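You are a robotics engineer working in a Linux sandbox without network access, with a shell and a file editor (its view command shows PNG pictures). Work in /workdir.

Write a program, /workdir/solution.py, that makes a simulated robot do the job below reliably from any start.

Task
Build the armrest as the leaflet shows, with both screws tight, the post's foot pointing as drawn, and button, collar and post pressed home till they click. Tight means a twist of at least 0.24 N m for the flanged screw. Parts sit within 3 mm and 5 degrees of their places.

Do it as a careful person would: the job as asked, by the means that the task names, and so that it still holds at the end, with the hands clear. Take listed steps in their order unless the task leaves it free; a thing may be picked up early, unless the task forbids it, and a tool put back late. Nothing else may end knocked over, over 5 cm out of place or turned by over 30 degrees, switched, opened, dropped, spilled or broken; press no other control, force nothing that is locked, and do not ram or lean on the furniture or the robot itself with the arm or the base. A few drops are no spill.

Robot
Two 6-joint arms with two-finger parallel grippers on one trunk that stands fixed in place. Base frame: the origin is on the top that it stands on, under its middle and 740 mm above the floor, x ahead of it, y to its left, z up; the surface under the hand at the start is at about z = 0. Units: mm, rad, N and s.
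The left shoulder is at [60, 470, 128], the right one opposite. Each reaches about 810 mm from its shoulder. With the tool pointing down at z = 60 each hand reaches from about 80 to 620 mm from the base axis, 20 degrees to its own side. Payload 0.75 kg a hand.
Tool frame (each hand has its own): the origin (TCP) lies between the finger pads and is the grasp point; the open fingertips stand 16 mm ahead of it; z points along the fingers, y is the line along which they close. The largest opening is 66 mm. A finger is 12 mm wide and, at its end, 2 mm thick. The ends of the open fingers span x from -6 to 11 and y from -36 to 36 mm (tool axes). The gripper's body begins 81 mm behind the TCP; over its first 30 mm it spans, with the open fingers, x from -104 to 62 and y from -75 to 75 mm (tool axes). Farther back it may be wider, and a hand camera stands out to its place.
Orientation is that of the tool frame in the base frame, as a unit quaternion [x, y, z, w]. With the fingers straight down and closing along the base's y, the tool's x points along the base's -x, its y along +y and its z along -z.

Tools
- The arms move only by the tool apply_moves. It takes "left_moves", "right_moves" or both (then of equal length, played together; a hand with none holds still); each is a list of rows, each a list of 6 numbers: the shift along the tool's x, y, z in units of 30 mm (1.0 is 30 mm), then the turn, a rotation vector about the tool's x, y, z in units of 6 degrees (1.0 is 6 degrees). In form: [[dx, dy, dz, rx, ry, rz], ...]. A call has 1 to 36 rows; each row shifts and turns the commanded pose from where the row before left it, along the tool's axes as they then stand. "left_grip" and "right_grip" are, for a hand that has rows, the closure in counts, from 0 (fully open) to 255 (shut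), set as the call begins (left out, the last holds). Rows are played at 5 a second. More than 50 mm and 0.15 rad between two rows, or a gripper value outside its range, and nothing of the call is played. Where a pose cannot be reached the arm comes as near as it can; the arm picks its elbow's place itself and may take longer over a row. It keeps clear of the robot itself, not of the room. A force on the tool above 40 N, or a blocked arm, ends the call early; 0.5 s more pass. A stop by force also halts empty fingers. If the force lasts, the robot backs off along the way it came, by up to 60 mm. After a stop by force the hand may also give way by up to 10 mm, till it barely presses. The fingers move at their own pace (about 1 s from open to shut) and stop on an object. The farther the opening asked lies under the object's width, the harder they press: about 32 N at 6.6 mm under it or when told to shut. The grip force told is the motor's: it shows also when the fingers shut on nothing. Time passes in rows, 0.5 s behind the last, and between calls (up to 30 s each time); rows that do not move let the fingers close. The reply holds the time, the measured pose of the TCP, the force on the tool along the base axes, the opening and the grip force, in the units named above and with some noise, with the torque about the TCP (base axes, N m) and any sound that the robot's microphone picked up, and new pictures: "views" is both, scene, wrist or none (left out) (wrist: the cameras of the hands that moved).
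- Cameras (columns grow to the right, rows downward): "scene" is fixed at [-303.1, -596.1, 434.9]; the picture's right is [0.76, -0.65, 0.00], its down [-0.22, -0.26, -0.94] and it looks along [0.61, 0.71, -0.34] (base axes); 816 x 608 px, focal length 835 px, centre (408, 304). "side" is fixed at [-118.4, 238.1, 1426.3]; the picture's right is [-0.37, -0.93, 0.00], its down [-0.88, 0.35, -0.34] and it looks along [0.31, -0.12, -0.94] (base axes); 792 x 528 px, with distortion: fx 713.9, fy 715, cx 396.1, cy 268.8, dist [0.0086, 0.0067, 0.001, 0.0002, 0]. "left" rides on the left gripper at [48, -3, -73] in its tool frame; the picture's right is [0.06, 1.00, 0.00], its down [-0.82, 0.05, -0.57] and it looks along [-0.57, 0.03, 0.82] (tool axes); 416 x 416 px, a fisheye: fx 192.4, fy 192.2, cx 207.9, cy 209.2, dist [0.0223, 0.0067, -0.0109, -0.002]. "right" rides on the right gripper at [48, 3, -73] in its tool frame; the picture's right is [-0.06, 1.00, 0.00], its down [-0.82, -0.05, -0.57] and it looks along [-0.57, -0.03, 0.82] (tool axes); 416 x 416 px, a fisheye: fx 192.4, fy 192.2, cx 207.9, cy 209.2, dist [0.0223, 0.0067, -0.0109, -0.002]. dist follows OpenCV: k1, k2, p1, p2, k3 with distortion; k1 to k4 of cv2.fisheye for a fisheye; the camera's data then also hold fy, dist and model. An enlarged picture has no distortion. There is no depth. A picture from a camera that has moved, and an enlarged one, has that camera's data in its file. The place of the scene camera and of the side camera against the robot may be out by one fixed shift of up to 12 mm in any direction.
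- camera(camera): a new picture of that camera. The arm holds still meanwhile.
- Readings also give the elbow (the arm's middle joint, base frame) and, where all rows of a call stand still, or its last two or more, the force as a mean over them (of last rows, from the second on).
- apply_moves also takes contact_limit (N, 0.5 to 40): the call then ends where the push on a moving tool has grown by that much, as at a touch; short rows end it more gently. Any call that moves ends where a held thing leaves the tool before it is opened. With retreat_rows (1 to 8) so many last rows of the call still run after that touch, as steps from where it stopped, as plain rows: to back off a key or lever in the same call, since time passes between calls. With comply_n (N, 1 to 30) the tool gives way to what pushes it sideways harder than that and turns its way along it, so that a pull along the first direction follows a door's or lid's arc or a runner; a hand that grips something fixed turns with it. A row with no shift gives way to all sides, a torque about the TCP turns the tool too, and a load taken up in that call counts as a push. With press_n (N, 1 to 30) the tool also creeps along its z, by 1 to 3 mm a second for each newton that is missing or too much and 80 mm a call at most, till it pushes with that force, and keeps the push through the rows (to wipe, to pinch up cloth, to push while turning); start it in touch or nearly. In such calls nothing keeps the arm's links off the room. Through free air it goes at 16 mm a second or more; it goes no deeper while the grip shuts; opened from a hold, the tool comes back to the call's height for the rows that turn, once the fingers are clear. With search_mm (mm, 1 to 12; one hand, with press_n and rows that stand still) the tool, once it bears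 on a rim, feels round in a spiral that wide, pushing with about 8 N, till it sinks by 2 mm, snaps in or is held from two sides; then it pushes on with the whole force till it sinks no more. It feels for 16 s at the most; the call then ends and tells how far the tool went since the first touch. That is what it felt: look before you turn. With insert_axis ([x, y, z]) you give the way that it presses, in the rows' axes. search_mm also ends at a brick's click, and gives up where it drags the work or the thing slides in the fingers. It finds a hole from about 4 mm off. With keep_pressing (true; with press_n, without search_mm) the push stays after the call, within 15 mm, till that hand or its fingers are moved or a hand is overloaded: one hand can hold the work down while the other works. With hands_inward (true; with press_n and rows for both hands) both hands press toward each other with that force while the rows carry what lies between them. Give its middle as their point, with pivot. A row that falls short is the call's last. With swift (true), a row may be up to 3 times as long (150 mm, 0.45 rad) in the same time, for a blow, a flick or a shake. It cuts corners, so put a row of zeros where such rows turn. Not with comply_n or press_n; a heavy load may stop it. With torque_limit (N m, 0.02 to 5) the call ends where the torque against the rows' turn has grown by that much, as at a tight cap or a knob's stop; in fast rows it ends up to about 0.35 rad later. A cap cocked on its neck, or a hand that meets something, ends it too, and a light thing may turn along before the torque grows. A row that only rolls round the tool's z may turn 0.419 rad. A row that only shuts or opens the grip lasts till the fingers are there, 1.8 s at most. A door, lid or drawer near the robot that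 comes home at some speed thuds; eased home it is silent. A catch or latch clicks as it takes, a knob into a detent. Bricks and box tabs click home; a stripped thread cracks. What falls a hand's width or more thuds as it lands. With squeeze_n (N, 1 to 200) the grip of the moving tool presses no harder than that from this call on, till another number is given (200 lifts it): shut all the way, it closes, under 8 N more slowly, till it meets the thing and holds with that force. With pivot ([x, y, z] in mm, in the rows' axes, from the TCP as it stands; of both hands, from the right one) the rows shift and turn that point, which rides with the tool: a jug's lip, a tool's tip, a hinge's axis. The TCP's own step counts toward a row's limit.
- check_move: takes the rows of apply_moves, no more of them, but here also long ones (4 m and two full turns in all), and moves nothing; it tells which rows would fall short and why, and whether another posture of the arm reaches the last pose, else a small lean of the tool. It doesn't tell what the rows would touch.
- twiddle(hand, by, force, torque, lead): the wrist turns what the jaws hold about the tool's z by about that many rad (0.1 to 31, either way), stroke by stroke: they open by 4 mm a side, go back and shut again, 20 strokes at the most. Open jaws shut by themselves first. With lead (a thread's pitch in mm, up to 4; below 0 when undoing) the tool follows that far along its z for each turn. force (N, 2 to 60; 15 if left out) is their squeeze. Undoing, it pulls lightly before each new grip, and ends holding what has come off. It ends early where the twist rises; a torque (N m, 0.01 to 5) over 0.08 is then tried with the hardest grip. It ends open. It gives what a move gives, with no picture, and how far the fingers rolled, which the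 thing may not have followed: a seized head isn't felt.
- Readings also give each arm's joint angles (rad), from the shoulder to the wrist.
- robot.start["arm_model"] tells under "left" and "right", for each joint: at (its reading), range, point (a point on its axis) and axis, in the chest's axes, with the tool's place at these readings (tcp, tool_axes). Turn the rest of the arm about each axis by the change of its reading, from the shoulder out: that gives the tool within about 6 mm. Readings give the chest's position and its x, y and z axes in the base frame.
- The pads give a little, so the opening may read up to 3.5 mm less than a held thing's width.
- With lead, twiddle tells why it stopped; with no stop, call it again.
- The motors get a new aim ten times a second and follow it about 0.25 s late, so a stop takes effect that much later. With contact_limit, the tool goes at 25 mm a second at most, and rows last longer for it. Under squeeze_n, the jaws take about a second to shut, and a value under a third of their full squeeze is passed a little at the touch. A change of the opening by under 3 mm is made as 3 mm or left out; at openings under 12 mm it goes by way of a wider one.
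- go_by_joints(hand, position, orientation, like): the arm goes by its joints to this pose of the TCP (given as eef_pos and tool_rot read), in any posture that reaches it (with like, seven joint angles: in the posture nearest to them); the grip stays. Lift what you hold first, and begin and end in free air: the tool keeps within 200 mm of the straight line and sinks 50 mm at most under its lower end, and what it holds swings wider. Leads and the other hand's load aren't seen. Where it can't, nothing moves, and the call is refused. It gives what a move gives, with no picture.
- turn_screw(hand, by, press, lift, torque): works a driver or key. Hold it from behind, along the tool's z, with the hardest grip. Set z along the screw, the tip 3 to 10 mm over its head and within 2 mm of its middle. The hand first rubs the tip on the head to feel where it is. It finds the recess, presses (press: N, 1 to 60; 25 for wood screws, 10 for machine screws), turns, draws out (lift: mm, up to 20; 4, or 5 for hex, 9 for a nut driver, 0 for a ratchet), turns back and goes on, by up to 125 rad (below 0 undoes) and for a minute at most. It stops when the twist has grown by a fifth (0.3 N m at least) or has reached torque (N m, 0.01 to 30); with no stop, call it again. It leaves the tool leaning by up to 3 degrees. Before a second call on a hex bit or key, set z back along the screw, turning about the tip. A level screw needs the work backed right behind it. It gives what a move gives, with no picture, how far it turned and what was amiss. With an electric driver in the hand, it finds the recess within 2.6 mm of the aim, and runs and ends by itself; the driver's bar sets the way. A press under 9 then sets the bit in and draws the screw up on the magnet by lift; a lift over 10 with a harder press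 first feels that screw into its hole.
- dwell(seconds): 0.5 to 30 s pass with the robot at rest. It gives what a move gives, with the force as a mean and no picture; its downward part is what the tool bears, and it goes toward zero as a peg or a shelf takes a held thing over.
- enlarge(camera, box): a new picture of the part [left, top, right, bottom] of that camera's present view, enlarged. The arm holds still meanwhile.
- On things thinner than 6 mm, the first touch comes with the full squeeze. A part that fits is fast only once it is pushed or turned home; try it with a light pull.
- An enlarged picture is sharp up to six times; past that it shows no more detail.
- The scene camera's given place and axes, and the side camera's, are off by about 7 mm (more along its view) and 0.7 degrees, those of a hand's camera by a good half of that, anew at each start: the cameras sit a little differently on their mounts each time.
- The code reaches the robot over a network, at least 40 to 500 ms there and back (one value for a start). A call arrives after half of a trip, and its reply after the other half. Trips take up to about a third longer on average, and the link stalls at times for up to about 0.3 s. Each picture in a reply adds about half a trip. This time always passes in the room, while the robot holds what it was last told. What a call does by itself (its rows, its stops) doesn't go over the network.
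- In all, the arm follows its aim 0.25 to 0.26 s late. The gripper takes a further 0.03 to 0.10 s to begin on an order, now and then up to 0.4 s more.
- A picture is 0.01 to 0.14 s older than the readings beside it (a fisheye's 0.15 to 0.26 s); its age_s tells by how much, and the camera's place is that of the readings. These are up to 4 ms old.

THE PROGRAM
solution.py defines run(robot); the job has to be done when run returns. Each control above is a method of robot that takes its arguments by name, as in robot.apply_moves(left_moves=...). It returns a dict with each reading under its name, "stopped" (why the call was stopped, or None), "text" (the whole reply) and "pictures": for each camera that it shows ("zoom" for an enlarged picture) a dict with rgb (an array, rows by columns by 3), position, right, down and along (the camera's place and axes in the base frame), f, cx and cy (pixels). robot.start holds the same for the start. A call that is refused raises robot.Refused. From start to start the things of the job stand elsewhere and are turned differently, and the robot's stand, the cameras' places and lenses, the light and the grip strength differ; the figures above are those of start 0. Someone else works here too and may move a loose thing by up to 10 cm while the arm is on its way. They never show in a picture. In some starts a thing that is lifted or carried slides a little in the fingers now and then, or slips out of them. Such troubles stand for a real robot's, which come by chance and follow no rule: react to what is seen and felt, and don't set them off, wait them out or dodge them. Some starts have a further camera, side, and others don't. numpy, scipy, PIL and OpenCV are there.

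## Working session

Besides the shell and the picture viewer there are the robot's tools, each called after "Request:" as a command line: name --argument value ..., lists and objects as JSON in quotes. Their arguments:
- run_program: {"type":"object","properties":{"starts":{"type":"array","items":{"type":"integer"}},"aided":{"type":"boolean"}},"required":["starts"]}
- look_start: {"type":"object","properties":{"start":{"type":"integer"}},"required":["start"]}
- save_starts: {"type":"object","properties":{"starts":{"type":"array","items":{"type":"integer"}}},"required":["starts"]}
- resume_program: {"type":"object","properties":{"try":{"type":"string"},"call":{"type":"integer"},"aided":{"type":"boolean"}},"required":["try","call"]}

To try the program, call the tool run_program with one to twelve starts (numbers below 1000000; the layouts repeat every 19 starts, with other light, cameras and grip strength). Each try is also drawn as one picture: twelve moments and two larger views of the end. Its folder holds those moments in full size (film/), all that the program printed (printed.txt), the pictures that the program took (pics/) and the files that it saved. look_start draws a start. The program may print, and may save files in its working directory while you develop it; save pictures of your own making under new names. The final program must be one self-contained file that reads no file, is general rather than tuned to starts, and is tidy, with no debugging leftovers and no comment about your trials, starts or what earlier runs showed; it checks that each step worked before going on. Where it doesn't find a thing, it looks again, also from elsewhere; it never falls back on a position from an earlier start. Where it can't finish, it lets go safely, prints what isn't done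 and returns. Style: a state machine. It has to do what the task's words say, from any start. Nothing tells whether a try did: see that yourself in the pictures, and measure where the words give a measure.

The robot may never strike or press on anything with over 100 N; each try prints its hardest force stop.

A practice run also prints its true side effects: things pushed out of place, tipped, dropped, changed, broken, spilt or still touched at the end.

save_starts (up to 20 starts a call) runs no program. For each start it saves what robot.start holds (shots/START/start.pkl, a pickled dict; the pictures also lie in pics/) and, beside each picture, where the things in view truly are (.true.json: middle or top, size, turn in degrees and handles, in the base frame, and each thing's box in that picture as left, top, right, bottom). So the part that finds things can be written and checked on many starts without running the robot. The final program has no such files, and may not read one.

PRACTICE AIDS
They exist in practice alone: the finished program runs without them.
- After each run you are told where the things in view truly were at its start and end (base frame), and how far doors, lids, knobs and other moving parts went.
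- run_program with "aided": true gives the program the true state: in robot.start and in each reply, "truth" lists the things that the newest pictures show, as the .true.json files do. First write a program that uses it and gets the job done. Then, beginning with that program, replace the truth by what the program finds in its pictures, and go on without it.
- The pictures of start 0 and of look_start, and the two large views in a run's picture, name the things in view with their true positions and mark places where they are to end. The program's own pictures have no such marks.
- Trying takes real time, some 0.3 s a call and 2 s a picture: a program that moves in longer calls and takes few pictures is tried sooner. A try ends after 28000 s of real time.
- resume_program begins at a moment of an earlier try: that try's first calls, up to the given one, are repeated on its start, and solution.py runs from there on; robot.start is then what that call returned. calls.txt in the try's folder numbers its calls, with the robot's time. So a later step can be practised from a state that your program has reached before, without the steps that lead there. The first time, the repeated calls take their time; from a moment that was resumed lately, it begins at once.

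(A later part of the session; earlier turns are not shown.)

```bash
cd /workdir; cat dev/m_screw.py dev/aid.py tmp/ed.py; cat build.py
```

```text
from m_work import *


# ---------------------------------------------------------------------------
# The screws: run down with the fingers, tightened with the screwdriver
# ---------------------------------------------------------------------------
class Screwer(Fitter):
    NOSE = vec(0, 0, TIP[2])        # where the axis of the wrist's roll passes between the fingertips
    STROKE = 0.85                   # how far the wrist rolls to either side; the tower allows no more
    SQUEEZE = 24                    # with this grip the handle slips at about 0.5 N m, and spares the thread
    TIGHT = 0.45                    # read twice running, or well passed once, this shows that twist despite friction

    def run_down(self, screw):
        """Turns a screw by its head, stroke by stroke, till it sinks no more."""
        side = np.sign(apply(inv(self.pad.T), screw.middle)[1])
        hand = self.hands[int(side < 0)]
        axes = self.pad.T[:3, :3] @ about(EZ, -90 * side) @ DOWN

        def grasp():
            return pose(apply(screw.T, (0, 0, 13)) + TIP[2] * EZ, axes)

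        above = Planner(self, hand).joints(shifted(grasp(), 22 * EZ))
        if above is None:
            raise Trouble("the screw is out of reach")
        self.travel(hand, above, 32)
        self.look(hand, (screw.middle, 120), (screw.middle, 22))
        heights, start = [], screw.T[2, 3]
        for _ in range(6):
            self.refit(hand, screw, 2.0)
            hand.move(hand.over(grasp(), self.NOSE, 5), 6, opening=18)
            hand.settle(grasp(), self.NOSE, 0.5, (0.8, 0.8, 3), height=4, within=2)
            hand.lower(apply(grasp(), self.NOSE)[2] - 1, self.NOSE, 4)
            self.strokes(hand, heights)
            screw.T[2, 3] = max(self.SEATED, start - (heights[0] - heights[-1] if heights else 0))
            hand.pause(opening=32)
            hand.move(shifted(grasp(), 22 * EZ), 6, free=False)
            hand.take_aim()
            hand.pause()
            hand.picture(screw.middle, 22)
            if self.bottomed(heights):
                break
        self.refit(hand, screw, 2.0)

    def bottomed(self, heights):
        """Whether the fingertips' heights on the flange show that turning gains nothing more."""
        def gain(strokes):
            return heights[-strokes - 1] - heights[-1] if len(heights) > strokes else math.inf

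        return gain(10) < 0.6 or (gain(3) < 0.3 and heights[0] - heights[-1] > 5.0)

    def strokes(self, hand, heights):
        """A few strokes with the fingertips resting on the flange, lifting them for the way back."""
        first, last = hand.aim[5] - self.STROKE, hand.aim[5] + self.STROKE
        centre, roll = apply(hand.T, self.NOSE), np.eye(6)[5]
        try:
            for _ in range(9):
                up, down = hand.aim.copy(), hand.aim.copy()
                up[1] = hand.aim_for(hand.sunk(-4, TIP), -1)[1]
                down[1], down[5] = hand.aim_for(hand.sunk(10, TIP), 1)[1], first
                hand.send([hand.aim, up, up + (first - up[5]) * roll, down, down], opening=18, free=False)
                heights.append(apply(hand.chain.forward(hand.q), self.NOSE)[2])
                if self.bottomed(heights) or np.linalg.norm((apply(hand.T, self.NOSE) - centre)[:2]) > 2.2:
                    return
                hand.send([down, down + (last - first) * roll], opening=0, free=False)
                self.note("stroke", hand, heights[-1], apply(hand.T, self.NOSE) - centre, hand.force, hand.torque[2], hand.opening)
        except Stopped:
            hand.pause(opening=18)

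    def stand_driver(self, hand, tip, turn, near=None):
        """Joint angles that stand the held screwdriver on a point, turned by `turn`, and how far it then leans.

        The wrist lies on its side, so that its pitch joint does most of the turning."""
        chain, middle = hand.chain, heading(tip - hand.chain.shoulder)
        low, high = (chain.limits + np.outer((0.015, 0.1, 0, 0.1, 0.1, 0.1), (1, -1))).T
        low[2] = chain.crank + 0.2 + max(0, -hand.calibration.x[2])
        front = hand.hold[2, :3] * (1, 1, 0)

        def errors(q):
            driver = hand.calibration.forward(q) @ hand.hold
            twist = heading(turn_onto(driver[:3, 2], EZ) @ driver[:3, :3] @ front)
            return np.r_[(driver[:3, 3] - tip) / 0.1, driver[:2, 2] / 0.035, wrapped(math.radians(twist - middle - turn)) / 0.005,
                         (q[3] - math.pi / 2) / (0.01 + 0.2 * math.tanh(1.5 * q[4] ** 2))]

        near = vec(math.radians(middle), 0.4, 1.4, math.pi / 2, turn / 45, math.pi / 2) if near is None else near
        q = optimize.least_squares(errors, np.clip(near, low + 1e-4, high - 1e-4), bounds=(low, high), ftol=1e-4, max_nfev=40).x
        driver = hand.calibration.forward(q) @ hand.hold
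        return q, angle(driver[:3, 2], EZ) + 10 * np.linalg.norm(driver[:3, 3] - tip)

    def swing(self, hand, tip, turns):
        """Joint angles and leans of the screwdriver along these turns."""
        found = [(None, 0)]
        for turn in turns:
            found.append(self.stand_driver(hand, tip, turn, found[-1][0]))
        return zip(*found[1:])

    def best_turns(self, hand, tip):
        """The turns of a clockwise swing that reaches the cross's next slot, with as little lean as can be."""
        turns, room = np.arange(85, -66, -5), Planner(self, hand).room
        leans = [lean + 99 * (room.clearance(np.r_[placed_balls(hand.calibration.forward(q), hand_balls(34)), arm_balls(hand, q)]) < 2)
                 for q, lean in zip(*self.swing(hand, tip, turns))]
        options = [(max(leans[first:first + count]) + 0.03 * abs(turns[first] - 55) + extra, first, count)
                   for count, extra in ((22, 0), (21, 4)) for first in range(len(turns) - count + 1)]
        cost, first, count = min(options)
        self.note("turns", hand, turns[first], turns[first + count - 1], cost)
        if cost > 25:
            raise Trouble("the screwdriver cannot be turned on this screw")
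        return turns[first:first + count]

    def tighten(self, hand, screw):
        """Turns a screw with the held screwdriver, swing by swing, till it meets the full twist."""
        def head(height):
            return apply(screw.T, (0, 0, 16 + height))

        def start(height):
            q, lean = self.stand_driver(hand, head(height), turns[0])
            if lean > 22:
                raise Trouble("the screwdriver has shifted too far in the fingers")
            return q

        turns = self.best_turns(hand, head(0))
        self.travel(hand, start(25))
        hand.pause(opening=0, squeeze_n=self.SQUEEZE)
        self.look(hand, (head(40), 120), (head(14), 30))
        self.sight_tip(hand, screw)
        for _ in range(32):
            hand.glide([hand.sunk(-7, hand.hold[:3, 3], start(0))], 8)
            hand.pause()
            hand.picture(head(4), 22)
            self.sight_tip(hand, screw)
            hand.settle(hand.calibration.forward(start(0)), hand.hold[:3, 3], 0.8, 2.5, height=5, within=2.5)
            hand.lower(head(-8)[2], hand.hold[:3, 3])
            self.feel_depth(hand, head(-1.5)[2], 6)
            tight, way_back = self.turn(hand, next(self.swing(hand, head(-1.5), turns)))
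            hand.rise(head(4)[2], hand.hold[:3, 3])
            hand.glide([hand.sunk(-11, hand.hold[:3, 3], q) for q in way_back], 26)
            if tight:
                hand.glide([start(25)], 8, opening=0, squeeze_n=200)
                return
            screw.T[2, 3] = max(self.SEATED, screw.T[2, 3] - 0.25)
        raise Trouble("the screw does not get tight")

    def sight_tip(self, hand, screw):
        if not self.still_holds(hand):
            raise Trouble("the screwdriver slipped out of the fingers")
        self.refit(hand, screw)
        if not self.measure_hold(hand):
            raise Trouble("the screwdriver's tip is not to be seen")
        if angle(hand.hold[:3, 2], hand.source.grasp.tool[2, :3]) > 9:
            raise Trouble("the screwdriver has swung in the fingers")

    def turn(self, hand, path):
        """One swing with the bit pressed into the recess, or as much of it as it takes to meet the full twist.

        Tells whether that happened, and the way back."""
        point, ways, press, last = hand.hold[:3, 3], [np.zeros(6)], 10.0, 0.0
        for a, b in zip(path, path[1:]):
            ways.append(np.clip(ways[-1] + 5 * (b - a) / hand.band(b)[1], -1, 1))
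        for rows in np.array_split(np.arange(len(path)), 7):
            hand.send([hand.bearing(path[k], ways[k], point, press) for k in rows], free=False)
            self.note("turn", hand, rows[-1], apply(hand.T, point), hand.force, hand.torque, hand.opening)
            if hand.torque[2] > self.TIGHT + 0.2 * (last < self.TIGHT):
                return True, path[rows[-1]::-1]
            press, last = np.clip(press + 0.5 * (10 - hand.force[2]), 2, 18), hand.torque[2]
        return False, path[::-1]
from m_job import *
import pickle, os, sys, copy, time, traceback
from util import overlay, tile
np.set_printoptions(linewidth=200,suppress=True,precision=1)
DEG=vec(1,1,1,57.3,57.3,57.3)
NAMES={'backing plate':PLATE,'arm sleeve':SLEEVE,'button spring':SPRING,'flanged screw':SCREW,'height button':BUTTON,'guide collar':COLLAR,'arm post':POST,'cross screwdriver':DRIVER,'arm pad':PAD}
KINDS={k.name:k for k in (PAD,PLATE,SLEEVE,SCREW,SPRING,BUTTON,COLLAR,POST,DRIVER,LEAFLET,STAND)}
class Rec:
    """dev wrapper: counts calls, remembers truth"""
    def __init__(s,robot,n=0):
        s.r=robot; s.Refused=robot.Refused; s.start=robot.start; s.n=n; s.time=robot.start.get('time_s',0); s.last=robot.start; s.truth=robot.start.get('truth',[]); s.out=open('log.txt','w',buffering=1); s.trace=open('trace.txt','w',buffering=1); s.fits=open('fits.pkl','wb')
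    def __getattr__(s,name):
        def f(**k):
            r=getattr(s.r,name)(**k); s.n+=1
            for cam,p in r.get('pictures',{}).items(): p['file']='%03d_%s'%(s.n,cam)
            if 'time_s' in r: s.time=r['time_s']; s.last=r
            if r.get('truth') and r.get('pictures'): s.truth=(r['truth']+s.truth)[:60]
            if r.get('stopped') or 'heard' in r:
                print(f'  [{s.n} {name}]',r.get('stopped'),r.get('heard'),file=s.out)
            return r
        return f
def fmt(x):
    if isinstance(x,(float,np.floating)): return '%.2f'%x
    if isinstance(x,np.ndarray): return '['+' '.join('%.1f'%v if np.abs(x).max()>2 else '%.2f'%v for v in x)+']'
    return str(x)
_send,_view=Hand.send,View.__init__
def traced(h,aims,opening=None,free=True,**o):
    a0,q0=h.aim.copy(),h.q.copy(); m=lambda x:' '.join('%4.0f'%(1e3*v) for v in x)
    try: return _send(h,aims,opening,free,**o)
    finally:
        r=h.cell.robot; pt=h.hold[:3,3] if h.held else TIP
        if hasattr(r,'trace'): print('%d %s %2d %-10s da %s |dq %s |a-q %s |ld %s |'%(r.n,h.side[0],len(aims),sys._getframe(2).f_code.co_name[:10],m(h.aim-a0),m(h.q-q0),m(h.aim-h.q),m(h.band(h.q)[0])),fmt(apply(h.T,pt)),fmt(h.force),'%.2f'%h.torque[2],h.opening,file=r.trace)
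def viewed(v,picture):
    _view(v,picture); v.file=picture.get('file')
Hand.send,View.__init__=traced,viewed
class DevJob(Job):
    shots=0; shift0=None; until=None
    def true_of(s,kind,p):
        ts=[t for t in s.robot.truth if NAMES.get(t['name']) is kind]
        if s.shift0 is None:
            pad=[t for t in s.robot.start.get('truth',[]) if t['name']=='arm pad']
            if not pad or s.jig is None: return ''
            s.shift0=s.jig@pose(-vec(*pad[0]['centre'])*(1,1,0))
        if not ts: return ''
        if kind is SCREW: ts=[t for t in ts if np.linalg.norm(apply(s.shift0,t['centre'])-p)<40] or ts
        t=ts[0]; e=p-apply(s.shift0,t['centre'])
        return 'ERR %s yaw %d tilt %d z %s'%(fmt(e),t['yaw'],t['tilt'],t['foot_top_z'][0])
    def note(s,tag,hand=None,*a):
        try: s.note1(tag,hand,*a)
        except Exception: traceback.print_exc(file=s.robot.out)
        if tag=='state':
            s.checkpoint(a[0])
            if a[0]==s.until: s.state=State.DONE
    def note1(s,tag,hand,*a):
        head=f'{s.robot.n} {s.robot.time:.0f}s {tag} {hand.side[0] if hand else ""}'; out=s.robot.out
        if a and isinstance(a[-1],Fit):
            thing,f=a; s.shots+=1; was=s.where(thing); p=apply(f.T,thing.kind.middle)
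            print(head,thing.kind.name,'sh %.2f n %d sc %.2f'%(f.share,f.count,f.score),'moved',fmt(np.r_[p-apply(was,thing.kind.middle),gap(f.T,was)[3:]*57.3]) if was is not None else '','p',fmt(p),'tilt %.0f'%angle(f.T[:3,2],EZ),s.true_of(thing.kind,p),f'#{s.shots}',file=out)
            if hand:
                V=sorted(hand.views,key=lambda v:v.f)
                items=[(thing.kind.shape,f.T)]+[(sh,T) for sh,T,g in s.screens(thing)]
                tile([overlay(v,items) for v in V],len(V),f'n{s.shots:03d}_{tag}.jpg')
        elif tag=='examine':
            s.shots+=1; best=a[3]
            print(head,fmt(a[0]),fmt(a[1]),' '.join('%s%d:%.2f'%(x[0][:3],x[1],x[2]) for x in a[2]),*[s.true_of(k,apply(T,k.middle)) for k,T in best],f'#{s.shots}',file=out)
            tile([overlay(v,[(k.shape,T) for k,T in best]) for v in hand.views],2,f'n{s.shots:03d}_{tag}.jpg')
        else: print(head,*[fmt(x) for x in a],file=out)
    def match(s,hand,thing,start,prior,*a,**k):
        fit=super().match(hand,thing,start,prior,*a,**k)
        pack=lambda v:(v.file,v.T,np.packbits(v.valid))
        s.true_of(thing.kind,start[:3,3])
        pickle.dump(dict(n=s.robot.n,by=sys._getframe(1).f_code.co_name,kind=thing.kind.name,start=start,prior=prior,a=a,k=k,views=[pack(v) for v in hand.views],T=hand.T,mount=hand.mount,
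            things=[(t.kind.name,s.where(t)) for t in s.things if t is not thing and t.T is not None],jig=s.jig,fit=(fit.T,fit.share,fit.count),shift0=s.shift0,
            truth=[t for t in s.robot.truth if NAMES.get(t['name']) is thing.kind][:2]),s.robot.fits); s.robot.fits.flush()
        return fit
    def run(s):
        try: super().run()
        except Exception:
            traceback.print_exc(file=s.robot.out); print('CRASH',traceback.format_exc().strip().split('\n')[-1][:200])
    def recover(s):
        print(s.robot.n,'TROUBLE',s.state.name,traceback.format_exc().strip().split('\n')[-1],[l.split(' in ')[-1] for l in traceback.format_exc().split('\n') if ' in ' in l and 'File' in l],file=s.robot.out)
        super().recover()
    def checkpoint(s,tag=''):
        r=s.robot; s.robot=None; views=[h.views for h in s.hands]
        for h in s.hands: h.views=[]
        pickle.dump(s,open(f'ck_{r.n}.pkl','wb')); s.robot=r
        for h,v in zip(s.hands,views): h.views=v
        print('checkpoint',r.n,tag,'real %.0f cpu %.0f'%(time.time()-T0,time.process_time()),file=r.out)
T0=time.time()
def restore(robot,path):
    c=pickle.load(open(path,'rb')); c.robot=Rec(robot,int(path.split('_')[-1][:-4]))
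    c.jig_shape,c.wall_shape,c.jig_spots=jig_shape(),wall_shape(),jig_spots_shape(); c.until=None
    for t in c.things: t.kind=KINDS[t.kind.name]
    c.__dict__.setdefault('home',None)
    for h in c.hands:
        if h.source and h.held: h.source.grasp=min(h.held.kind.grasps,key=lambda g:np.abs(g.tool-h.source.grasp.tool).sum())
    return c
def driver_pose(t): return pose((*t['centre'][:2],15.5),about(EZ,t['yaw']))@pose((100.5,0,0),about(EY,-90))
def sub(path, old, new, count=1):
    path='/workdir/dev/'+path
    s=open(path).read()
    assert old in s, (path, old)
    open(path,'w').write(s.replace(old,new,count))
def cut(path,a,b,new):
    p='/workdir/dev/'+path; s=open(p).read(); i=s.index(a); j=s.index(b,i) if b else len(s)
    open(p,'w').write(s[:i]+new+s[j:])
"""Joins dev/m_*.py into one file: build.py OUT"""
import re, sys, ast
ORDER='geom vision kin shapes hand parts plan cell find move stock skill work screw job'.split()
head=open('/workdir/dev/header.txt').read()
out=[]
for name in ORDER:
    lines=open(f'/workdir/dev/m_{name}.py').read().split('\n')
    lines=[l for l in lines if not re.match(r'from m_\w+ import \*',l) and not l.strip().startswith('self.note(') and not l.strip().startswith('self.cell.note(')]
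    out.append('\n'.join(lines).strip('\n'))
text=head+'\n\n\n'.join(out)+'\n'
ast.parse(text)
assert '.note(' not in text
open(sys.argv[1],'w').write(text)
print(len(text.split('\n')),'lines; longest',max(map(len,text.split('\n'))))
```

```bash
cd /workdir; cat dev/m_shapes.py; cat dev/fl.py; cat tmp/t68.py
```

```text
from m_vision import *


# ---------------------------------------------------------------------------
# What things look like. A part's frame has z = 0 at its underside as the leaflet draws it.
# The jig's frame lies on the bench under the pad's middle, its y along the pad.
# ---------------------------------------------------------------------------
STUD, STUD_TOP, PAD_TOP = 85.0, 50.0, 38.0
RACK, RACK_TOP, RACK_PITCH = (-125.0, -30.0), 18.0, 45.0
HOLDER, HOLDER_TOP = (70.0, -210.0), 50.0
BOARDS = ((0, 0, 65, 145), (*RACK, 20, 75), (*HOLDER, 30, 40))
LEVELS = (0.0, 11.8, RACK_TOP, 22.0, PAD_TOP, 42.0, STUD_TOP)
BOSS, BOSS_TOP, FLANGE_TOP, TOWER_TOP = 53.0, 24.0, 8.0, 100.0


def add_board(shape, x, y, a, b):
    """A wooden board, screwed down at its corners."""
    shape.solid(x, y, 0, 11.8, a, b)
    shape.rectangle(x, y, 11.6, a - 0.1, b - 0.1, trim=2)
    shape.rectangle(x, y, 0.2, a, b, up=-1, trim=2, weight=0.3)
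    for s in (1, -1):
        for t in (1, -1):
            shape.ring(x + s * (a - 8), y + t * (b - 8), 12.1, 3.35, weight=0.6)


def studs_shape():
    """The pad's two threaded studs. The pad lies a little loose in its cradle."""
    shape = Shape(0.8)
    for y in (STUD, -STUD):
        shape.drum(0, y, PAD_TOP, STUD_TOP - 1.5, 6.35, weight=0.5)
        shape.ring(0, y, STUD_TOP - 1.5, 6.35, lean=1)
        shape.ring(0, y, STUD_TOP, 4.3, out=-1, weight=0.5)
        shape.ring(0, y, STUD_TOP - 0.9, 3.0, out=-1, weight=2)
    return shape


def jig_shape():
    shape = Shape(3.0)
    for board in BOARDS:
        add_board(shape, *board)
    for s in (1, -1):
        for t in (1, -1):
            shape.block(s * 50.3, t * 70, 12, 27.8, 6.6, 14.7, trim=2, weight=0.7)
        shape.block(0, s * 128.1, 12, 27.8, 24.8, 6.9, trim=2, weight=0.7)
    shape.solid(0, 0, 12, PAD_TOP, 42.5, 120)
    shape.block(*RACK, 12, RACK_TOP, 12, 62, trim=2, weight=0.7)
    for k, radius in ((1, 3.15), (0, 3.15), (-1, 6.05)):
        shape.ring(RACK[0], RACK[1] + k * RACK_PITCH, RACK_TOP, radius, out=-1)
    shape.block(*HOLDER, 12, HOLDER_TOP, 19.9, 29.9, trim=3, inset=0.8, weight=0.7)
    shape.solid(-10, 205, 0, 21.5, 90, 16)
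    return shape


def jig_spots_shape():
    """What is not wood on the jig: the pad, its studs and the screws in the boards."""
    shape = Shape()
    shape.solid(0, 0, 12, PAD_TOP, 42.5, 120)
    for side in (1, -1):
        shape.drum(0, side * STUD, PAD_TOP, STUD_TOP, 6, weight=0)
    for x, y, a, b in BOARDS:
        for s, t in ((1, 1), (1, -1), (-1, 1), (-1, -1)):
            shape.drum(x + s * (a - 8), y + t * (b - 8), 11, 13, 3.3, weight=0)
    shape.solid(*HOLDER, 12, HOLDER_TOP, 11, 21)
    return shape


def strap_shape(step, thickness, a, b):
    """A flat bar with a hole for each stud."""
    shape = Shape(step)
    shape.block(0, 0, 0, thickness, a, b, trim=1)
    shape.boxes = []
    shape.solid(0, 0, 0, thickness, STUD - 8, b)
    for s in (1, -1):
        shape.ring(s * STUD, 0, thickness, 7.05, out=-1, weight=2)
        shape.ring(s * STUD, 0, 0, 7.05, up=-1, out=-1)
        shape.solid(s * (STUD + 8 + a) / 2, 0, 0, thickness, (a - STUD - 8) / 2, b)
        shape.solid(0, s * (8 + b) / 2, 0, thickness, a, (b - 8) / 2)
    return shape


def sleeve_shape():
    shape = strap_shape(1.5, FLANGE_TOP, 100, 21)
    shape.block(0, 0, FLANGE_TOP, TOWER_TOP, 25.6, 15.6, trim=2, inset=0.65, foot=False)
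    shape.boxes.pop()
    shape.tube(FLANGE_TOP, TOWER_TOP, 25.6, 15.6, 1.5)
    shape.drum(BOSS, 0, FLANGE_TOP, BOSS_TOP, 9.3)
    shape.ring(BOSS, 0, BOSS_TOP - 0.3, 9.2)
    shape.ring(BOSS, 0, BOSS_TOP - 1, 6.35, out=-1)
    return shape


def screw_shape():
    shape = Shape(0.8)
    shape.drum(0, 0, 0, 12, 2.85, weight=0.5)
    shape.ring(0, 0, 0.3, 2.7, up=-1, weight=0.5)
    shape.drum(0, 0, 12, 13, 10, weight=0)
    shape.ring(0, 0, 12.5, 10, lean=0.2)
    shape.ring(0, 0, 12.3, 10, up=-1, weight=0.3)
    shape.drum(0, 0, 13, 16, 5.4, weight=0.3)
    shape.ring(0, 0, 13, 5.4, up=-1, weight=0.3)
    shape.ring(0, 0, 16, 5.4, lean=1, weight=0.3)
    return shape


def spring_shape():
    shape = Shape(0.8)
    shape.drum(0, 0, 0, 26, 5.4)
    shape.ring(0, 0, 25.5, 5.4)
    shape.ring(0, 0, 0.5, 5.4, up=-1)
    return shape


def button_shape():
    shape = Shape(1.0)
    shape.drum(0, 0, 0, 20.5, 13.5)
    shape.ring(0, 0, 0, 13.5, up=-1)
    shape.ring(0, 0, 20.5, 13.5, lean=1)
    shape.ring(0, 0, 22, 12, weight=0.5)
    shape.ring(0, 0, 0, 10, up=-1, out=-1)
    return shape


def collar_shape():
    shape = Shape(1.2)
    shape.block(0, 0, 0, 17, 29.2, 19.2, trim=3, inset=0.85)
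    shape.rectangle(0, 0, 0, 26, 16, up=-1, out=-1)
    shape.boxes.pop()
    shape.tube(0, 17, 29.2, 19.2, 2)
    return shape


def post_shape():
    shape = Shape(2.0)
    shape.block(0, 0, 2, 150, 20, 10, trim=2, foot=True)
    shape.block(0, 36.5, 150, 155, 24, 48.5, trim=1)
    return shape


def driver_shape(handle=1.0, shaft=0.4, bit=2.0, shoulder=1.0):
    """The screwdriver stands on its tip. The arguments weigh the edges of its sections."""
    shape = Shape(1.2)
    shape.lathe([(0, 0.4), (3, 2.45), (14, 2.45)], weight=bit)
    shape.ring(0, 0, 14, 2.45, up=0, weight=shoulder)
    shape.lathe([(14, 2.45), (40, 2.45)], weight=shaft)
    shape.lathe([(40, 2.45), (99, 2.45)], weight=0.4 * handle)
    shape.lathe([(99, 5), (102, 11.1), (105, 12.9), (109, 13.5), (118, 12.3), (124, 12.6), (139, 15.3), (149, 16.2),
                 (169, 16.7), (191, 17), (196, 16.2), (200, 11.8), (203, 4)], weight=handle)
    for z, radius in ((109, 13.4), (123.6, 12.6), (184.2, 16.9)):
        shape.ring(0, 0, z, radius, up=0, weight=handle)
    return shape


def leaflet_shape():
    """The stand's sheet leans back toward +x from its front edge, which runs along y."""
    shape = Shape(6.0)
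    shape.line((0, -210, 0.5), (0, 210, 0.5), -EX, EZ, weight=2)
    for s in (1, -1):
        shape.line((0, s * 210, 1), (140, s * 210, 265), -EX, s * EY)
    for k in range(8):
        shape.solid((17.5 * k + 195) / 2, 0, 0, 33.2 * (k + 1), (195 - 17.5 * k) / 2, 210)
    return shape


def stand_shape():
    """The robot's own foot and the feet of its arms, in the base frame."""
    shape = Shape()
    shape.drum(0, 0, 0, 130, 60, weight=0)
    shape.drum(-30, 0, 0, 900, 60, weight=0)
    for side in (1, -1):
        shape.drum(60, side * 470, 0, 22, 112, weight=0)
    return shape


def wall_shape():
    """The walls of the corner that the bench stands in, in the jig's frame."""
    shape = Shape()
    shape.solid(0, 712, 0, 2000, 2000, 100)
    shape.solid(490, 0, 0, 2000, 100, 2000)
    return shape


TIP = vec(3.4, 0, 16)       # the middle of the fingertips' ends in the tool's frame


def finger_shape(opening):
    """The edges of both fingertips as their own camera sees them, in the tool's frame."""
    shape = Shape(1.5, swell=0.01)
    for s in (1, -1):
        corners = TIP + (FINGER_OUTLINE + (0, opening / 2, 0)) * (1, s, 1)
        shape.line(corners[1], corners[1] + (7, s * 16.43, -36), -EZ, EX, trim=1.5)
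        shape.line(corners[-1], corners[-2], -EZ, EX, trim=1.5)
        shape.line(corners[0], corners[-1], -EZ, EX, trim=1, weight=2)
    return shape


FINGER_OUTLINE = np.array([(5.14, 0, 0), (5.14, 1.54, 0), (16, 26, -55), (22, 26, -57), (25, 30, -64), (24, 31, -72),
                           (16, 34, -78), (16, 34, -92), (-22, 7, -92), (-37, 7, -70), (-21.7, 4.7, -46), (-5.14, 0, 0)])


@functools.cache
def hand_balls(opening):
    """Balls (x, y, z, radius) that fill the fingers and the gripper, in the tool's frame."""
    balls = []
    for height in (0.5, 4, 8, 13, 19, 26, 35, 46, 58, 72, 86):
        back = min(height, 62)
        inner, outer = 0.1 * back, 1.54 + 0.45 * back
        near, far, radius = 5.14 + 0.2 * back + 8 * (height > 50), -5.14 - 0.4 * back, 0.5 + 0.08 * back
        for x in (near - radius, (near + far) / 2, far + radius):
            for y in (inner + radius, outer - radius):
                balls += [(TIP[0] + x, s * (opening / 2 + y), TIP[2] - height, radius) for s in (1, -1)]
    balls += [(x, y, -85, 12) for x in (-14, 0, 14) for y in (-63, -42, -21, 0, 21, 42, 63)]
    balls += [(x, y, -98, 17) for x in (-24, 24) for y in (-58, -29, 0, 29, 58)]
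    balls += [(53, 0, -80, 15), (-55, 0, -130, 22), (-85, 0, -128, 30), (0, 0, -135, 32), (0, 0, -170, 32), (0, 0, -200, 34)]
    return np.array(balls)
"""loads fits.pkl of a run with its pictures"""
import sys; sys.path.insert(0,'/workdir/dev')
from aid import *
from util import *
import glob,re
def loadfits(run):
    d=sorted(glob.glob(f'/workdir/runs/{run}*'))[0]; F=[]; f=open(d+'/fits.pkl','rb')
    while True:
        try: F.append(pickle.load(f))
        except Exception: break
    pics=sorted(glob.glob(d+'/pics/*.png'),key=lambda p:int(os.path.basename(p).split('_')[0])); pics=[p for p in pics if not os.path.basename(p).startswith('000')]
    calls=[int(l.split()[0]) for l in open(d+'/calls.txt') if l.split()[-1] in('camera','enlarge')]
    m=dict(zip(calls[::-1],pics[::-1]))
    for r in F: r['paths']=[m.get(int(v[0].split('_')[0])) if v[0] else None for v in r['views']]; r['run']=os.path.basename(d)
    return F
def views_of(r):
    V=[]
    for p,(fn,T,valid) in zip(r['paths'],r['views']):
        v=View(loadpic(p)); v.T=T; v.valid=np.unpackbits(valid)[:v.valid.size].reshape(v.valid.shape); V.append(v)
    return sorted(V,key=lambda v:v.f)
JS=jig_shape()
def others_of(r): return [(KINDS[k].shape,T,1.0) for k,T in r['things']]+[(JS,r['jig'],-0.6)]
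def err_of(r,T):
    p=apply(T,KINDS[r['kind']].middle)
    if not r['truth'] or r['shift0'] is None: return None
    return min((p-apply(r['shift0'],t['centre']) for t in r['truth']),key=np.linalg.norm)
import sys; sys.path.insert(0,'/workdir/dev')
from fl import *
def sp(r,sw,inner):
    s=Shape(0.8,sw); s.drum(0,0,0,26,r); e=5.4-r
    s.ring(0,0,25.5-e,r); s.ring(0,0,0.5+e,r,up=-1); return s
R=[[r for r in loadfits(run) if r['kind']=='spring' and r['by']=='measure_hold'] for run in ('047','049_start0','049_start2','049_start6')]
for rad,sw in ((5.4,0.2),(5.4,0.5),(5.1,0.2),(5.1,0.5),(4.9,0.4)):
    out=[]
    for F in R:
        hold=None
        for r in F:
            st=r['start'] if hold is None else r['T']@hold
            V=views_of(r)[-1:]
            f=best_fit(V,sp(rad,sw,0),st,r['prior'],others_of(r)); hold=inv(r['T'])@f.T
            out.append(fmt(err_of(r,f.T))+'%.2f'%f.share)
    print(rad,sw,' '.join(out))
print('start',[fmt(err_of(F[0],F[0]['start'])) for F in R])
```

```bash
cd /workdir; cat dev/m_vision.py
```

```text
from m_geom import *


# ---------------------------------------------------------------------------
# Pictures, shapes and fitting a shape's edges to pictures
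# ---------------------------------------------------------------------------
class View:
    """A picture and its camera. `told` is the camera's pose as given, `T` the best estimate."""

    def __init__(self, picture):
        self.rgb = np.ascontiguousarray(picture["rgb"])
        self.height, self.width = self.rgb.shape[:2]
        axes = np.c_[picture["right"], picture["down"], picture["along"]]
        self.told = pose(picture["position"], Rotation.from_matrix(axes).as_matrix())
        self.T = self.told.copy()
        self.f = float(picture["f"])
        self.focal = vec(self.f, picture.get("fy", self.f))
        self.centre = vec(picture["cx"], picture["cy"]) - 0.5
        self.model = picture.get("model")
        self.dist = picture.get("dist")
        self.smooth = cv2.GaussianBlur(self.rgb.astype(np.float32), (0, 0), 0.7)
        self.valid = np.ones((self.height, self.width), np.uint8)
        self._edge_maps = {}
        if self.model == "fisheye":
            rows, cols = np.mgrid[:self.height, :self.width]
            radius = np.hypot(cols - self.centre[0], rows - self.centre[1])
            self.valid[radius > 0.505 * self.width] = 0

    def bend(self, theta):
        k, t2 = self.dist, theta * theta
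        return theta * (1 + t2 * (k[0] + t2 * (k[1] + t2 * (k[2] + t2 * k[3]))))

    def project(self, points):
        """Pixels of points; those behind the camera land far outside."""
        X = (np.asarray(points, float) - self.T[:3, 3]) @ self.T[:3, :3]
        if self.model == "fisheye":
            r = np.hypot(X[..., 0], X[..., 1]) + 1e-9
            theta = np.arctan2(r, X[..., 2])
            xy = X[..., :2] * (np.where(theta < 1.35, self.bend(theta), 10 * theta) / r)[..., None]
        else:
            xy = X[..., :2] / np.maximum(X[..., 2:], 1e-3)
            if self.model == "radial":
                k1, k2, p1, p2, k3 = self.dist
                x, y = xy[..., 0], xy[..., 1]
                r2 = np.minimum(x * x + y * y, 2.0)
                scale = 1 + r2 * (k1 + r2 * (k2 + r2 * k3))
                xy = np.stack([x * scale + 2 * p1 * x * y + p2 * (r2 + 2 * x * x),
                               y * scale + p1 * (r2 + 2 * y * y) + 2 * p2 * x * y], -1)
        return xy * self.focal + self.centre

    def rays(self, pixels):
        """Unit directions of pixels."""
        xy = (np.asarray(pixels, float) - self.centre) / self.focal
        if self.model == "fisheye":
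            r = np.linalg.norm(xy, axis=-1, keepdims=True) + 1e-9
            theta = np.minimum(r, 1.35)
            for _ in range(5):
                theta = np.minimum(theta + r - self.bend(theta), 1.35)
            X = np.concatenate([xy / r * np.sin(theta), np.cos(theta)], -1)
        else:
            X = unit(np.concatenate([xy, np.ones_like(xy[..., :1])], -1))
        return X @ self.T[:3, :3].T

    def on_plane(self, pixels, height):
        d = self.rays(pixels)
        return self.T[:3, 3] + d * ((height - self.T[2, 3]) / np.minimum(d[..., 2:], -1e-3))

    def edge_maps(self, blur):
        """How much the picture looks like an edge, for each of eight directions of the normal."""
        if blur not in self._edge_maps:
            gx, gy = (cv2.Sobel(self.smooth, cv2.CV_32F, *d) / 8 for d in ((1, 0), (0, 1)))
            xx, xy, yy = (gx * gx).sum(2), (gx * gy).sum(2), (gy * gy).sum(2)
            floor = (3.0 + 0.02 * self.smooth.mean(2)) ** 2
            maps = []
            for a in np.arange(8) * math.pi / 8:
                c, s = math.cos(a), math.sin(a)
                across = c * c * xx + 2 * c * s * xy + s * s * yy
                m = (np.maximum(2 * across - xx - yy, 0) / (xx + yy + floor)) ** 2 * self.valid
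                m = cv2.GaussianBlur(m.astype(np.float32), (0, 0), blur)
                maps.append(m - cv2.blur(m, (int(8 * blur) | 1,) * 2) * 0.6)
            self._edge_maps[blur] = np.array(maps)
        return self._edge_maps[blur]

    def shows(self, pixels, margin=2):
        u, v = pixels[..., 0], pixels[..., 1]
        inside = (u >= margin) & (v >= margin) & (u <= self.width - 1 - margin) & (v <= self.height - 1 - margin)
        return inside & (self.valid[np.clip(v, 0, self.height - 1).astype(int), np.clip(u, 0, self.width - 1).astype(int)] > 0)


def sample(image, pixels):
    """Bilinear values of an image at a 2-d array of pixels."""
    return cv2.remap(image, np.clip(pixels, -1e4, 1e4).astype(np.float32), None, cv2.INTER_LINEAR,
                     borderMode=cv2.BORDER_REPLICATE)


class Shape:
    """A rigid thing: points along its edges, and the boxes and cylinders that it fills.

    In a picture all its edges together may lie about `swell` mm farther out or in."""

    def __init__(self, step=2.0, swell=0.2):
        self.step, self.swell = step, swell
        self.rows = np.zeros((0, 13))      # point, tangent, the two faces' normals, weight
        self.limbs = []                    # upright round walls: x, y, z0, z1, both radii, weight
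        self.boxes = []                    # middle, half sizes
        self.drums = []                    # x, y, radius, z0, z1

    def add(self, points, tangents, n1, n2, weight):
        parts = [np.broadcast_to(np.asarray(a, float), points.shape) for a in (points, tangents, n1, n2)]
        self.rows = np.r_[self.rows, np.c_[np.hstack(parts), np.full(len(points), weight)]]

    def line(self, a, b, n1, n2, trim=0.0, weight=1.0):
        a, b = vec(*a), vec(*b)
        length, t = np.linalg.norm(b - a), unit(b - a)
        count = max(1, round((length - 2 * trim) / self.step))
        along = trim + (np.arange(count) + 0.5) / count * (length - 2 * trim)
        self.add(a + along[:, None] * t, t, n1, n2, weight)

    def ring(self, x, y, z, radius, up=1, out=1, weight=1.0, lean=0.0):
        """A level circle between a flat face (up or down) and a wall that faces out or in."""
        count = max(20, round(2 * math.pi * radius / self.step))
        a = (np.arange(count) + 0.5) * 2 * math.pi / count
        radial = np.c_[np.cos(a), np.sin(a), 0 * a]
        self.add(vec(x, y, z) + radius * radial, cross(EZ, radial), unit(up * EZ + lean * out * radial), out * radial, weight)

    def rectangle(self, x, y, z, a, b, up=1, out=1, trim=0.0, weight=1.0):
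        """A level rectangle of half sizes a and b between a flat face and walls."""
        for s in (1, -1):
            self.line((x - a, y + s * b, z), (x + a, y + s * b, z), up * EZ, out * s * EY, trim, weight)
            self.line((x + s * a, y - b, z), (x + s * a, y + b, z), up * EZ, out * s * EX, trim, weight)

    def solid(self, x, y, z0, z1, a, b):
        self.boxes.append((vec(x, y, (z0 + z1) / 2), vec(a, b, (z1 - z0) / 2)))

    def block(self, x, y, z0, z1, a, b, trim=0.0, weight=1.0, foot=True, inset=0.0):
        self.solid(x, y, z0, z1, a, b)
        self.rectangle(x, y, z1, a, b, 1, 1, trim, weight)
        if foot:
            self.rectangle(x, y, z0, a, b, -1, 1, trim, weight)
        for s in (1, -1):
            for t in (1, -1):
                cx, cy = x + s * (a - inset), y + t * (b - inset)
                self.line((cx, cy, z0), (cx, cy, z1), s * EX, t * EY, 0.5, weight)

    def tube(self, z0, z1, a, b, bevel):
        """Fills a block whose top has the bevelled mouth that takes the post."""
        self.rectangle(0, 0, z1, 20.6 + bevel, 10.6 + bevel, out=-1, weight=0.5)
        self.rectangle(0, 0, z1 - bevel, 20.6, 10.6, out=-1, weight=0.7)
        self.solid(0, 0, z0, z1 - 2.5, a, b)
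        for s in (1, -1):
            self.solid(s * (a + 23) / 2, 0, z1 - 3.5, z1, (a - 23) / 2, b)
            self.solid(0, s * (b + 13) / 2, z1 - 3.5, z1, a, (b - 13) / 2)

    def drum(self, x, y, z0, z1, radius, weight=1.0):
        self.drums.append(vec(x, y, radius, z0, z1))
        if weight:
            self.limbs.append((x, y, z0, z1, radius, radius, weight))

    def lathe(self, profile, weight=1.0):
        """A body turned about z, given by heights and radii."""
        for (z0, r0), (z1, r1) in zip(profile, profile[1:]):
            self.drums.append(vec(0, 0, min(r0, r1), z0, z1))
            self.limbs.append((0, 0, z0, z1, r0, r1, weight))

    def ball(self):
        """The middle and radius of a ball round all that the shape fills."""
        solids = self.boxes + [(vec(x, y, (z0 + z1) / 2), vec(r, r, (z1 - z0) / 2)) for x, y, r, z0, z1 in self.drums]
        low, high = np.min([m - h for m, h in solids], 0), np.max([m + h for m, h in solids], 0)
        return (low + high) / 2, np.linalg.norm(high - low) / 2

    def edges(self, eye):
        """Points, tangents, outward directions and weights of the edges that face the eye."""
        P, n1, n2 = self.rows[:, :3], self.rows[:, 6:9], self.rows[:, 9:12]
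        sight = unit(eye - P)
        keep = np.maximum((sight * n1).sum(1), (sight * n2).sum(1)) > 0.06
        out = [np.c_[self.rows[keep, :6], (n1 + n2)[keep], self.rows[keep, 12]]]
        for x, y, z0, z1, r0, r1, weight in self.limbs:
            slope = (r1 - r0) / (z1 - z0)
            cosine = (r0 + slope * (eye[2] - z0)) / (math.hypot(eye[0] - x, eye[1] - y) + 1e-9)
            if abs(cosine) < 0.75:
                count = max(2, round(math.hypot(z1 - z0, r1 - r0) / self.step))
                along = (np.arange(count)[:, None] + 0.5) / count * (z1 - z0)
                for side in (1, -1):
                    a = math.atan2(eye[1] - y, eye[0] - x) + side * math.acos(cosine)
                    c, s = math.cos(a), math.sin(a)
                    rows = np.tile(vec(x + r0 * c, y + r0 * s, z0, slope * c, slope * s, 1, c, s, -slope, weight), (count, 1))
                    rows[:, :3] += along * rows[:, 3:6]
                    out.append(rows)
        out = np.vstack(out)
        return out[:, :3], out[:, 3:6], out[:, 6:9], out[:, 9]

    def entry(self, eye, d, grow=-0.4):
        """After how many of the steps d each ray from the eye meets the shape (all in its own frame)."""
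        d = np.where(np.abs(d) < 1e-9, 1e-9, d)
        spans = []
        for middle, half in self.boxes:
            half = np.maximum(half + grow, 0.05)
            t0, t1 = (middle - half - eye) / d, (middle + half - eye) / d
            spans.append((np.minimum(t0, t1).max(1), np.maximum(t0, t1).min(1)))
        for x, y, radius, z0, z1 in self.drums:
            o = eye[:2] - (x, y)
            a, b = (d[:, :2] ** 2).sum(1), d[:, :2] @ o
            s = np.sqrt(np.maximum(b * b - a * (o @ o - (radius + grow) ** 2), 0))
            t0, t1 = (z0 - grow - eye[2]) / d[:, 2], (z1 + grow - eye[2]) / d[:, 2]
            spans.append((np.maximum((-b - s) / a, np.minimum(t0, t1)), np.minimum((-b + s) / a, np.maximum(t0, t1))))
        return np.min([np.where((near < far) & (far > 0), near, np.inf) for near, far in spans] + [np.full(len(d), np.inf)], 0)

    def hides(self, eye, points, grow=-0.4):
        return self.entry(eye, points - eye, grow) < 1


def seen_edges(view, shape, T, others=(), margin=2):
    """The shape's edge points that the view shows, as points, tangents, outward directions, weights."""
    eye = view.T[:3, 3]
    own_eye = apply(inv(T), eye)
    P, tangent, outward, weight = shape.edges(own_eye)
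    keep = view.shows(view.project(apply(T, P)), margin)
    keep[keep] = ~shape.hides(own_eye, P[keep] + 0.5 * outward[keep])
    for other, place, grow in others:
        back = inv(place)
        keep[keep] = ~other.hides(apply(back, eye), apply(back @ T, P[keep]), grow)
    return P[keep], tangent[keep], outward[keep], weight[keep]


def edge_normals(view, P, tangent, outward):
    """Pixels of edge points and the unit normals of the edges there."""
    u = view.project(P)
    t = unit(view.project(P + 0.1 * tangent) - u)
    n = np.c_[t[:, 1], -t[:, 0]]
    flip = ((view.project(P + 0.1 * outward) - u) * n).sum(1) < 0
    n[flip] *= -1
    return u, n


def edge_steps(view, u, n, reach, count=4):
    """The strongest colour steps along the normals, as offsets (px) and strengths."""
    offsets = np.arange(-math.ceil(reach) - 2, math.ceil(reach) + 3, 1.0)
    line = u[:, None] + offsets[None, :, None] * n[:, None]
    t = np.c_[-n[:, 1], n[:, 0]][:, None]
    profile = sum(sample(view.smooth, line + s * t) for s in (-1.2, 0, 1.2)) / 3
    step = np.linalg.norm(profile[:, 2:] - profile[:, :-2], axis=2) / (2 + 0.012 * profile[:, 1:-1].mean(2))
    a, b, c = step[:, :-2], step[:, 1:-1], step[:, 2:]
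    peak = (b >= a) & (b > c) & (b > 1.6) & view.shows(line[:, 2:-2], 1)
    where = offsets[2:-2] + 0.5 * (a - c) / np.minimum(a - 2 * b + c, -1e-6)
    strength = np.where(peak, b, 0)
    order = np.argsort(-strength, 1)[:, :count]
    strength = np.take_along_axis(strength, order, 1)
    return np.where(strength > 0, np.take_along_axis(where, order, 1), 1e3), strength


class Fit:
    """A fitted pose with its covariance, the share of edges that were found, and their number."""

    def __init__(self, T, cov=None, share=0.0, count=0, rms=9.0):
        self.T, self.share, self.count, self.rms = T, share, count, rms
        self.cov = np.eye(6) * 1e4 if cov is None else cov
        self.score = 0.0

    @property
    def p(self):
        return self.T[:3, 3]


def carried(offset):
    """Maps a body's twist at its origin to its twist at a point this far from there."""
    lever = np.eye(6)
    lever[:3, 3:] = cross(np.eye(3), np.asarray(offset, float)).T
    return lever


def spread(shift, turn, axes=np.eye(3), offset=(0, 0, 0)):
    """Information matrix for standard deviations in mm and degrees along the given axes, at a point of a body."""
    info = np.zeros((6, 6))
    info[:3, :3] = axes @ np.diag(1 / (np.ones(3) * shift) ** 2) @ axes.T
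    info[3:, 3:] = axes @ np.diag(1 / np.radians(np.ones(3) * turn) ** 2) @ axes.T
    return carried(offset).T @ info @ carried(offset)


def pixel_jacobian(view, P, origin):
    """Change of the pixels of points per twist about the origin: N x 2 x 6."""
    u = view.project(P)
    J = np.stack([(view.project(P + 0.01 * e) - u) / 0.01 for e in np.eye(3)], -1)
    return np.concatenate([J, cross((P - origin)[:, None], J)], -1)


def fit_shape(views, shape, start, prior, others=(), reach=(8, 4, 2.5), centre=None):
    """Moves a shape from its start pose till its edges lie on the pictures' edges.

    `prior` is the information matrix of the pose about `centre` (by default the start)."""
    centre = start if centre is None else centre
    T, result, grown, swell = start.copy(), Fit(start), 0.0, shape.swell
    for radius in reach:
        data = []
        for view in views:
            P, tangent, outward, weight = seen_edges(view, shape, T, others)
            if len(P):
                u, n = edge_normals(view, apply(T, P), tangent @ T[:3, :3].T, outward @ T[:3, :3].T)
                data.append((view, P, u, n, weight) + edge_steps(view, u, n, radius))
        if not data:
            return Fit(start)
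        for scale in np.geomspace(radius, max(0.35 * radius, 1.1), 4):
            H, g = np.pad(prior, (0, 1)), np.r_[prior @ gap(centre, T), -grown / swell ** 2]
            H[6, 6] = swell ** -2
            residuals, weights = [], []
            for view, P, u, n, weight, offset, strength in data:
                W = apply(T, P)
                J = np.einsum("ni,nij->nj", n, pixel_jacobian(view, W, T[:3, 3]))
                J = np.c_[J, np.linalg.norm(J[:, :3], axis=1)]
                r = offset - (((view.project(W) - u) * n).sum(1) + grown * J[:, 6])[:, None]
                trust = strength / (strength + 8)
                best = np.argmax(trust * np.exp(-0.5 * (r / scale) ** 2) - 1e-9 * np.abs(r), 1)[:, None]
                r, trust = np.take_along_axis(r, best, 1)[:, 0], np.take_along_axis(trust, best, 1)[:, 0]
                w = weight * trust * np.clip(1 - (r / (1.5 * scale)) ** 2, 0, 1) ** 2
                w = w * min(1.0, 120 / len(P)) / (0.45 * scale) ** 2
                H += (J.T * w) @ J
                g += (J.T * w) @ np.where(w > 0, r, 0)
                residuals.append(r)
                weights.append(weight)
            step = np.linalg.solve(H, g)
            T, grown = nudged(T, step[:6]), np.clip(grown + step[6], -2 * swell, 2 * swell)
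        r, w = np.concatenate(residuals), np.concatenate(weights)
        good = np.abs(r) < 1.2
        result = Fit(T, np.linalg.inv(H)[:6, :6], (w * good).sum() / w.sum(), int(good.sum()),
                     float(np.sqrt(np.mean(r[good] ** 2))) if good.any() else 9.0)
    return result


def scatter(views, shape, centre, prior, others, count=3):
    """Coarse search: draws poses from the prior and breeds those whose edges lie best on the pictures' edges."""
    random, sets = np.random.default_rng(0), []
    for view in views:
        P, tangent, outward, weight = seen_edges(view, shape, centre, others)
        if len(P) > 5:
            some = random.permutation(len(P))[:140]
            P, tangent, outward = apply(centre, P[some]), tangent[some] @ centre[:3, :3].T, outward[some] @ centre[:3, :3].T
            n = edge_normals(view, P, tangent, outward)[1]
            J = np.einsum("ni,nij->nj", n, pixel_jacobian(view, P, centre[:3, 3]))
            sets.append((view, P - centre[:3, 3], direction_bins(n), weight[some], J))
    if not sets:
        return []
    metric = sum(J.T @ J for *_, J in sets) / sum(len(J) for *_, J in sets)
    twists, cov = np.zeros((1, 6)), 1.3 * np.linalg.inv(prior)
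    for blur, draws, kept in ((5, 3000, 150), (5, 1200, 80), (2.5, 1000, 60), (2.5, 600, 40), (1.5, 600, 60)):
        noise = random.multivariate_normal(np.zeros(6), cov, draws, check_valid="ignore")
        twists = np.r_[twists, twists[np.arange(draws) % len(twists)] + noise]
        turns, scores = Rotation.from_rotvec(twists[:, 3:]).as_matrix().transpose(0, 2, 1), 0.0
        for view, P, bins, weight, _ in sets:
            col, row = np.rint(view.project(P @ turns + centre[:3, 3] + twists[:, None, :3])).astype(int).transpose(2, 0, 1)
            scores += view.edge_maps(blur)[bins, row.clip(0, view.height - 1), col.clip(0, view.width - 1)] @ weight
        scores = scores * (1 + blur) / sum(weight.sum() for *_, weight, _ in sets) - 0.008 * ((twists @ prior) * twists).sum(1)
        twists, cov = twists[np.argsort(-scores)[:kept]], np.linalg.inv(6 * prior + 5 * metric / blur ** 2)
    found = []
    for twist in twists:
        if all((twist - other) @ metric @ (twist - other) > 9 for other in found):
            found.append(twist)
    return [nudged(centre, twist) for twist in found[:count]]


def best_fit(views, shape, centre, prior, others):
    """The pose within the prior that suits the pictures best."""
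    def merit(fit):
        error = gap(fit.T, centre)
        return fit.share - 0.2 * fit.rms - 0.004 * error @ prior @ error

    fits = [fit_shape(views, shape, T, prior, others, (5, 3, 2), centre) for T in scatter(views, shape, centre, prior, others)]
    return max(fits + [fit_shape(views, shape, centre, prior, others, (10, 6, 3, 2))], key=merit)


def direction_bins(normals):
    return np.round(np.arctan2(normals[:, 1], normals[:, 0]) / (math.pi / 8)).astype(int) % 8


def shift_scores(view, u, n, weight, reach, blur=1.5):
    """Mean edge likeness of edge points for every shift of the picture within the reach."""
    maps = np.pad(view.edge_maps(blur), ((0, 0), (reach, reach + 1), (reach, reach + 1)))
    size = 2 * reach + 1
    score = np.zeros((size, size), np.float32)
    for (col, row), k, w in zip(np.round(u).astype(int), direction_bins(n), weight):
        score += w * maps[k, row:row + size, col:col + size]
    return score / max(weight.sum(), 1e-9)


def search_shape(view, shape, T, reach, others=(), turns=(0,), axis=None, blur=1.5, limit=500):
    """Coarse search: swings the shape round the camera and turns it about an axis through it."""
    eye, best = view.T[:3, 3], (-1.0, T)
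    P, tangent, outward, weight = seen_edges(view, shape, T, others)
    if len(P) < 8:
        return best
    every = len(P) // limit + 1
    P, tangent, outward, weight = P[::every], tangent[::every], outward[::every], weight[::every]
    middle = apply(T, P).mean(0)
    for degrees in turns:
        turned = pose(middle, about(middle - eye if axis is None else axis, degrees)) @ pose(-middle) @ T
        u, n = edge_normals(view, apply(turned, P), tangent @ turned[:3, :3].T, outward @ turned[:3, :3].T)
        keep = view.shows(u, 0)
        score = shift_scores(view, u[keep], n[keep], weight[keep], reach, blur) * keep.mean()
        row, col = np.unravel_index(np.argmax(score), score.shape)
        if score[row, col] > best[0]:
            moved = view.rays(view.project(middle) + (col - reach, row - reach))
            best = (float(score[row, col]), pose(eye, turn_onto(middle - eye, moved)) @ pose(-eye) @ turned)
    return best
```

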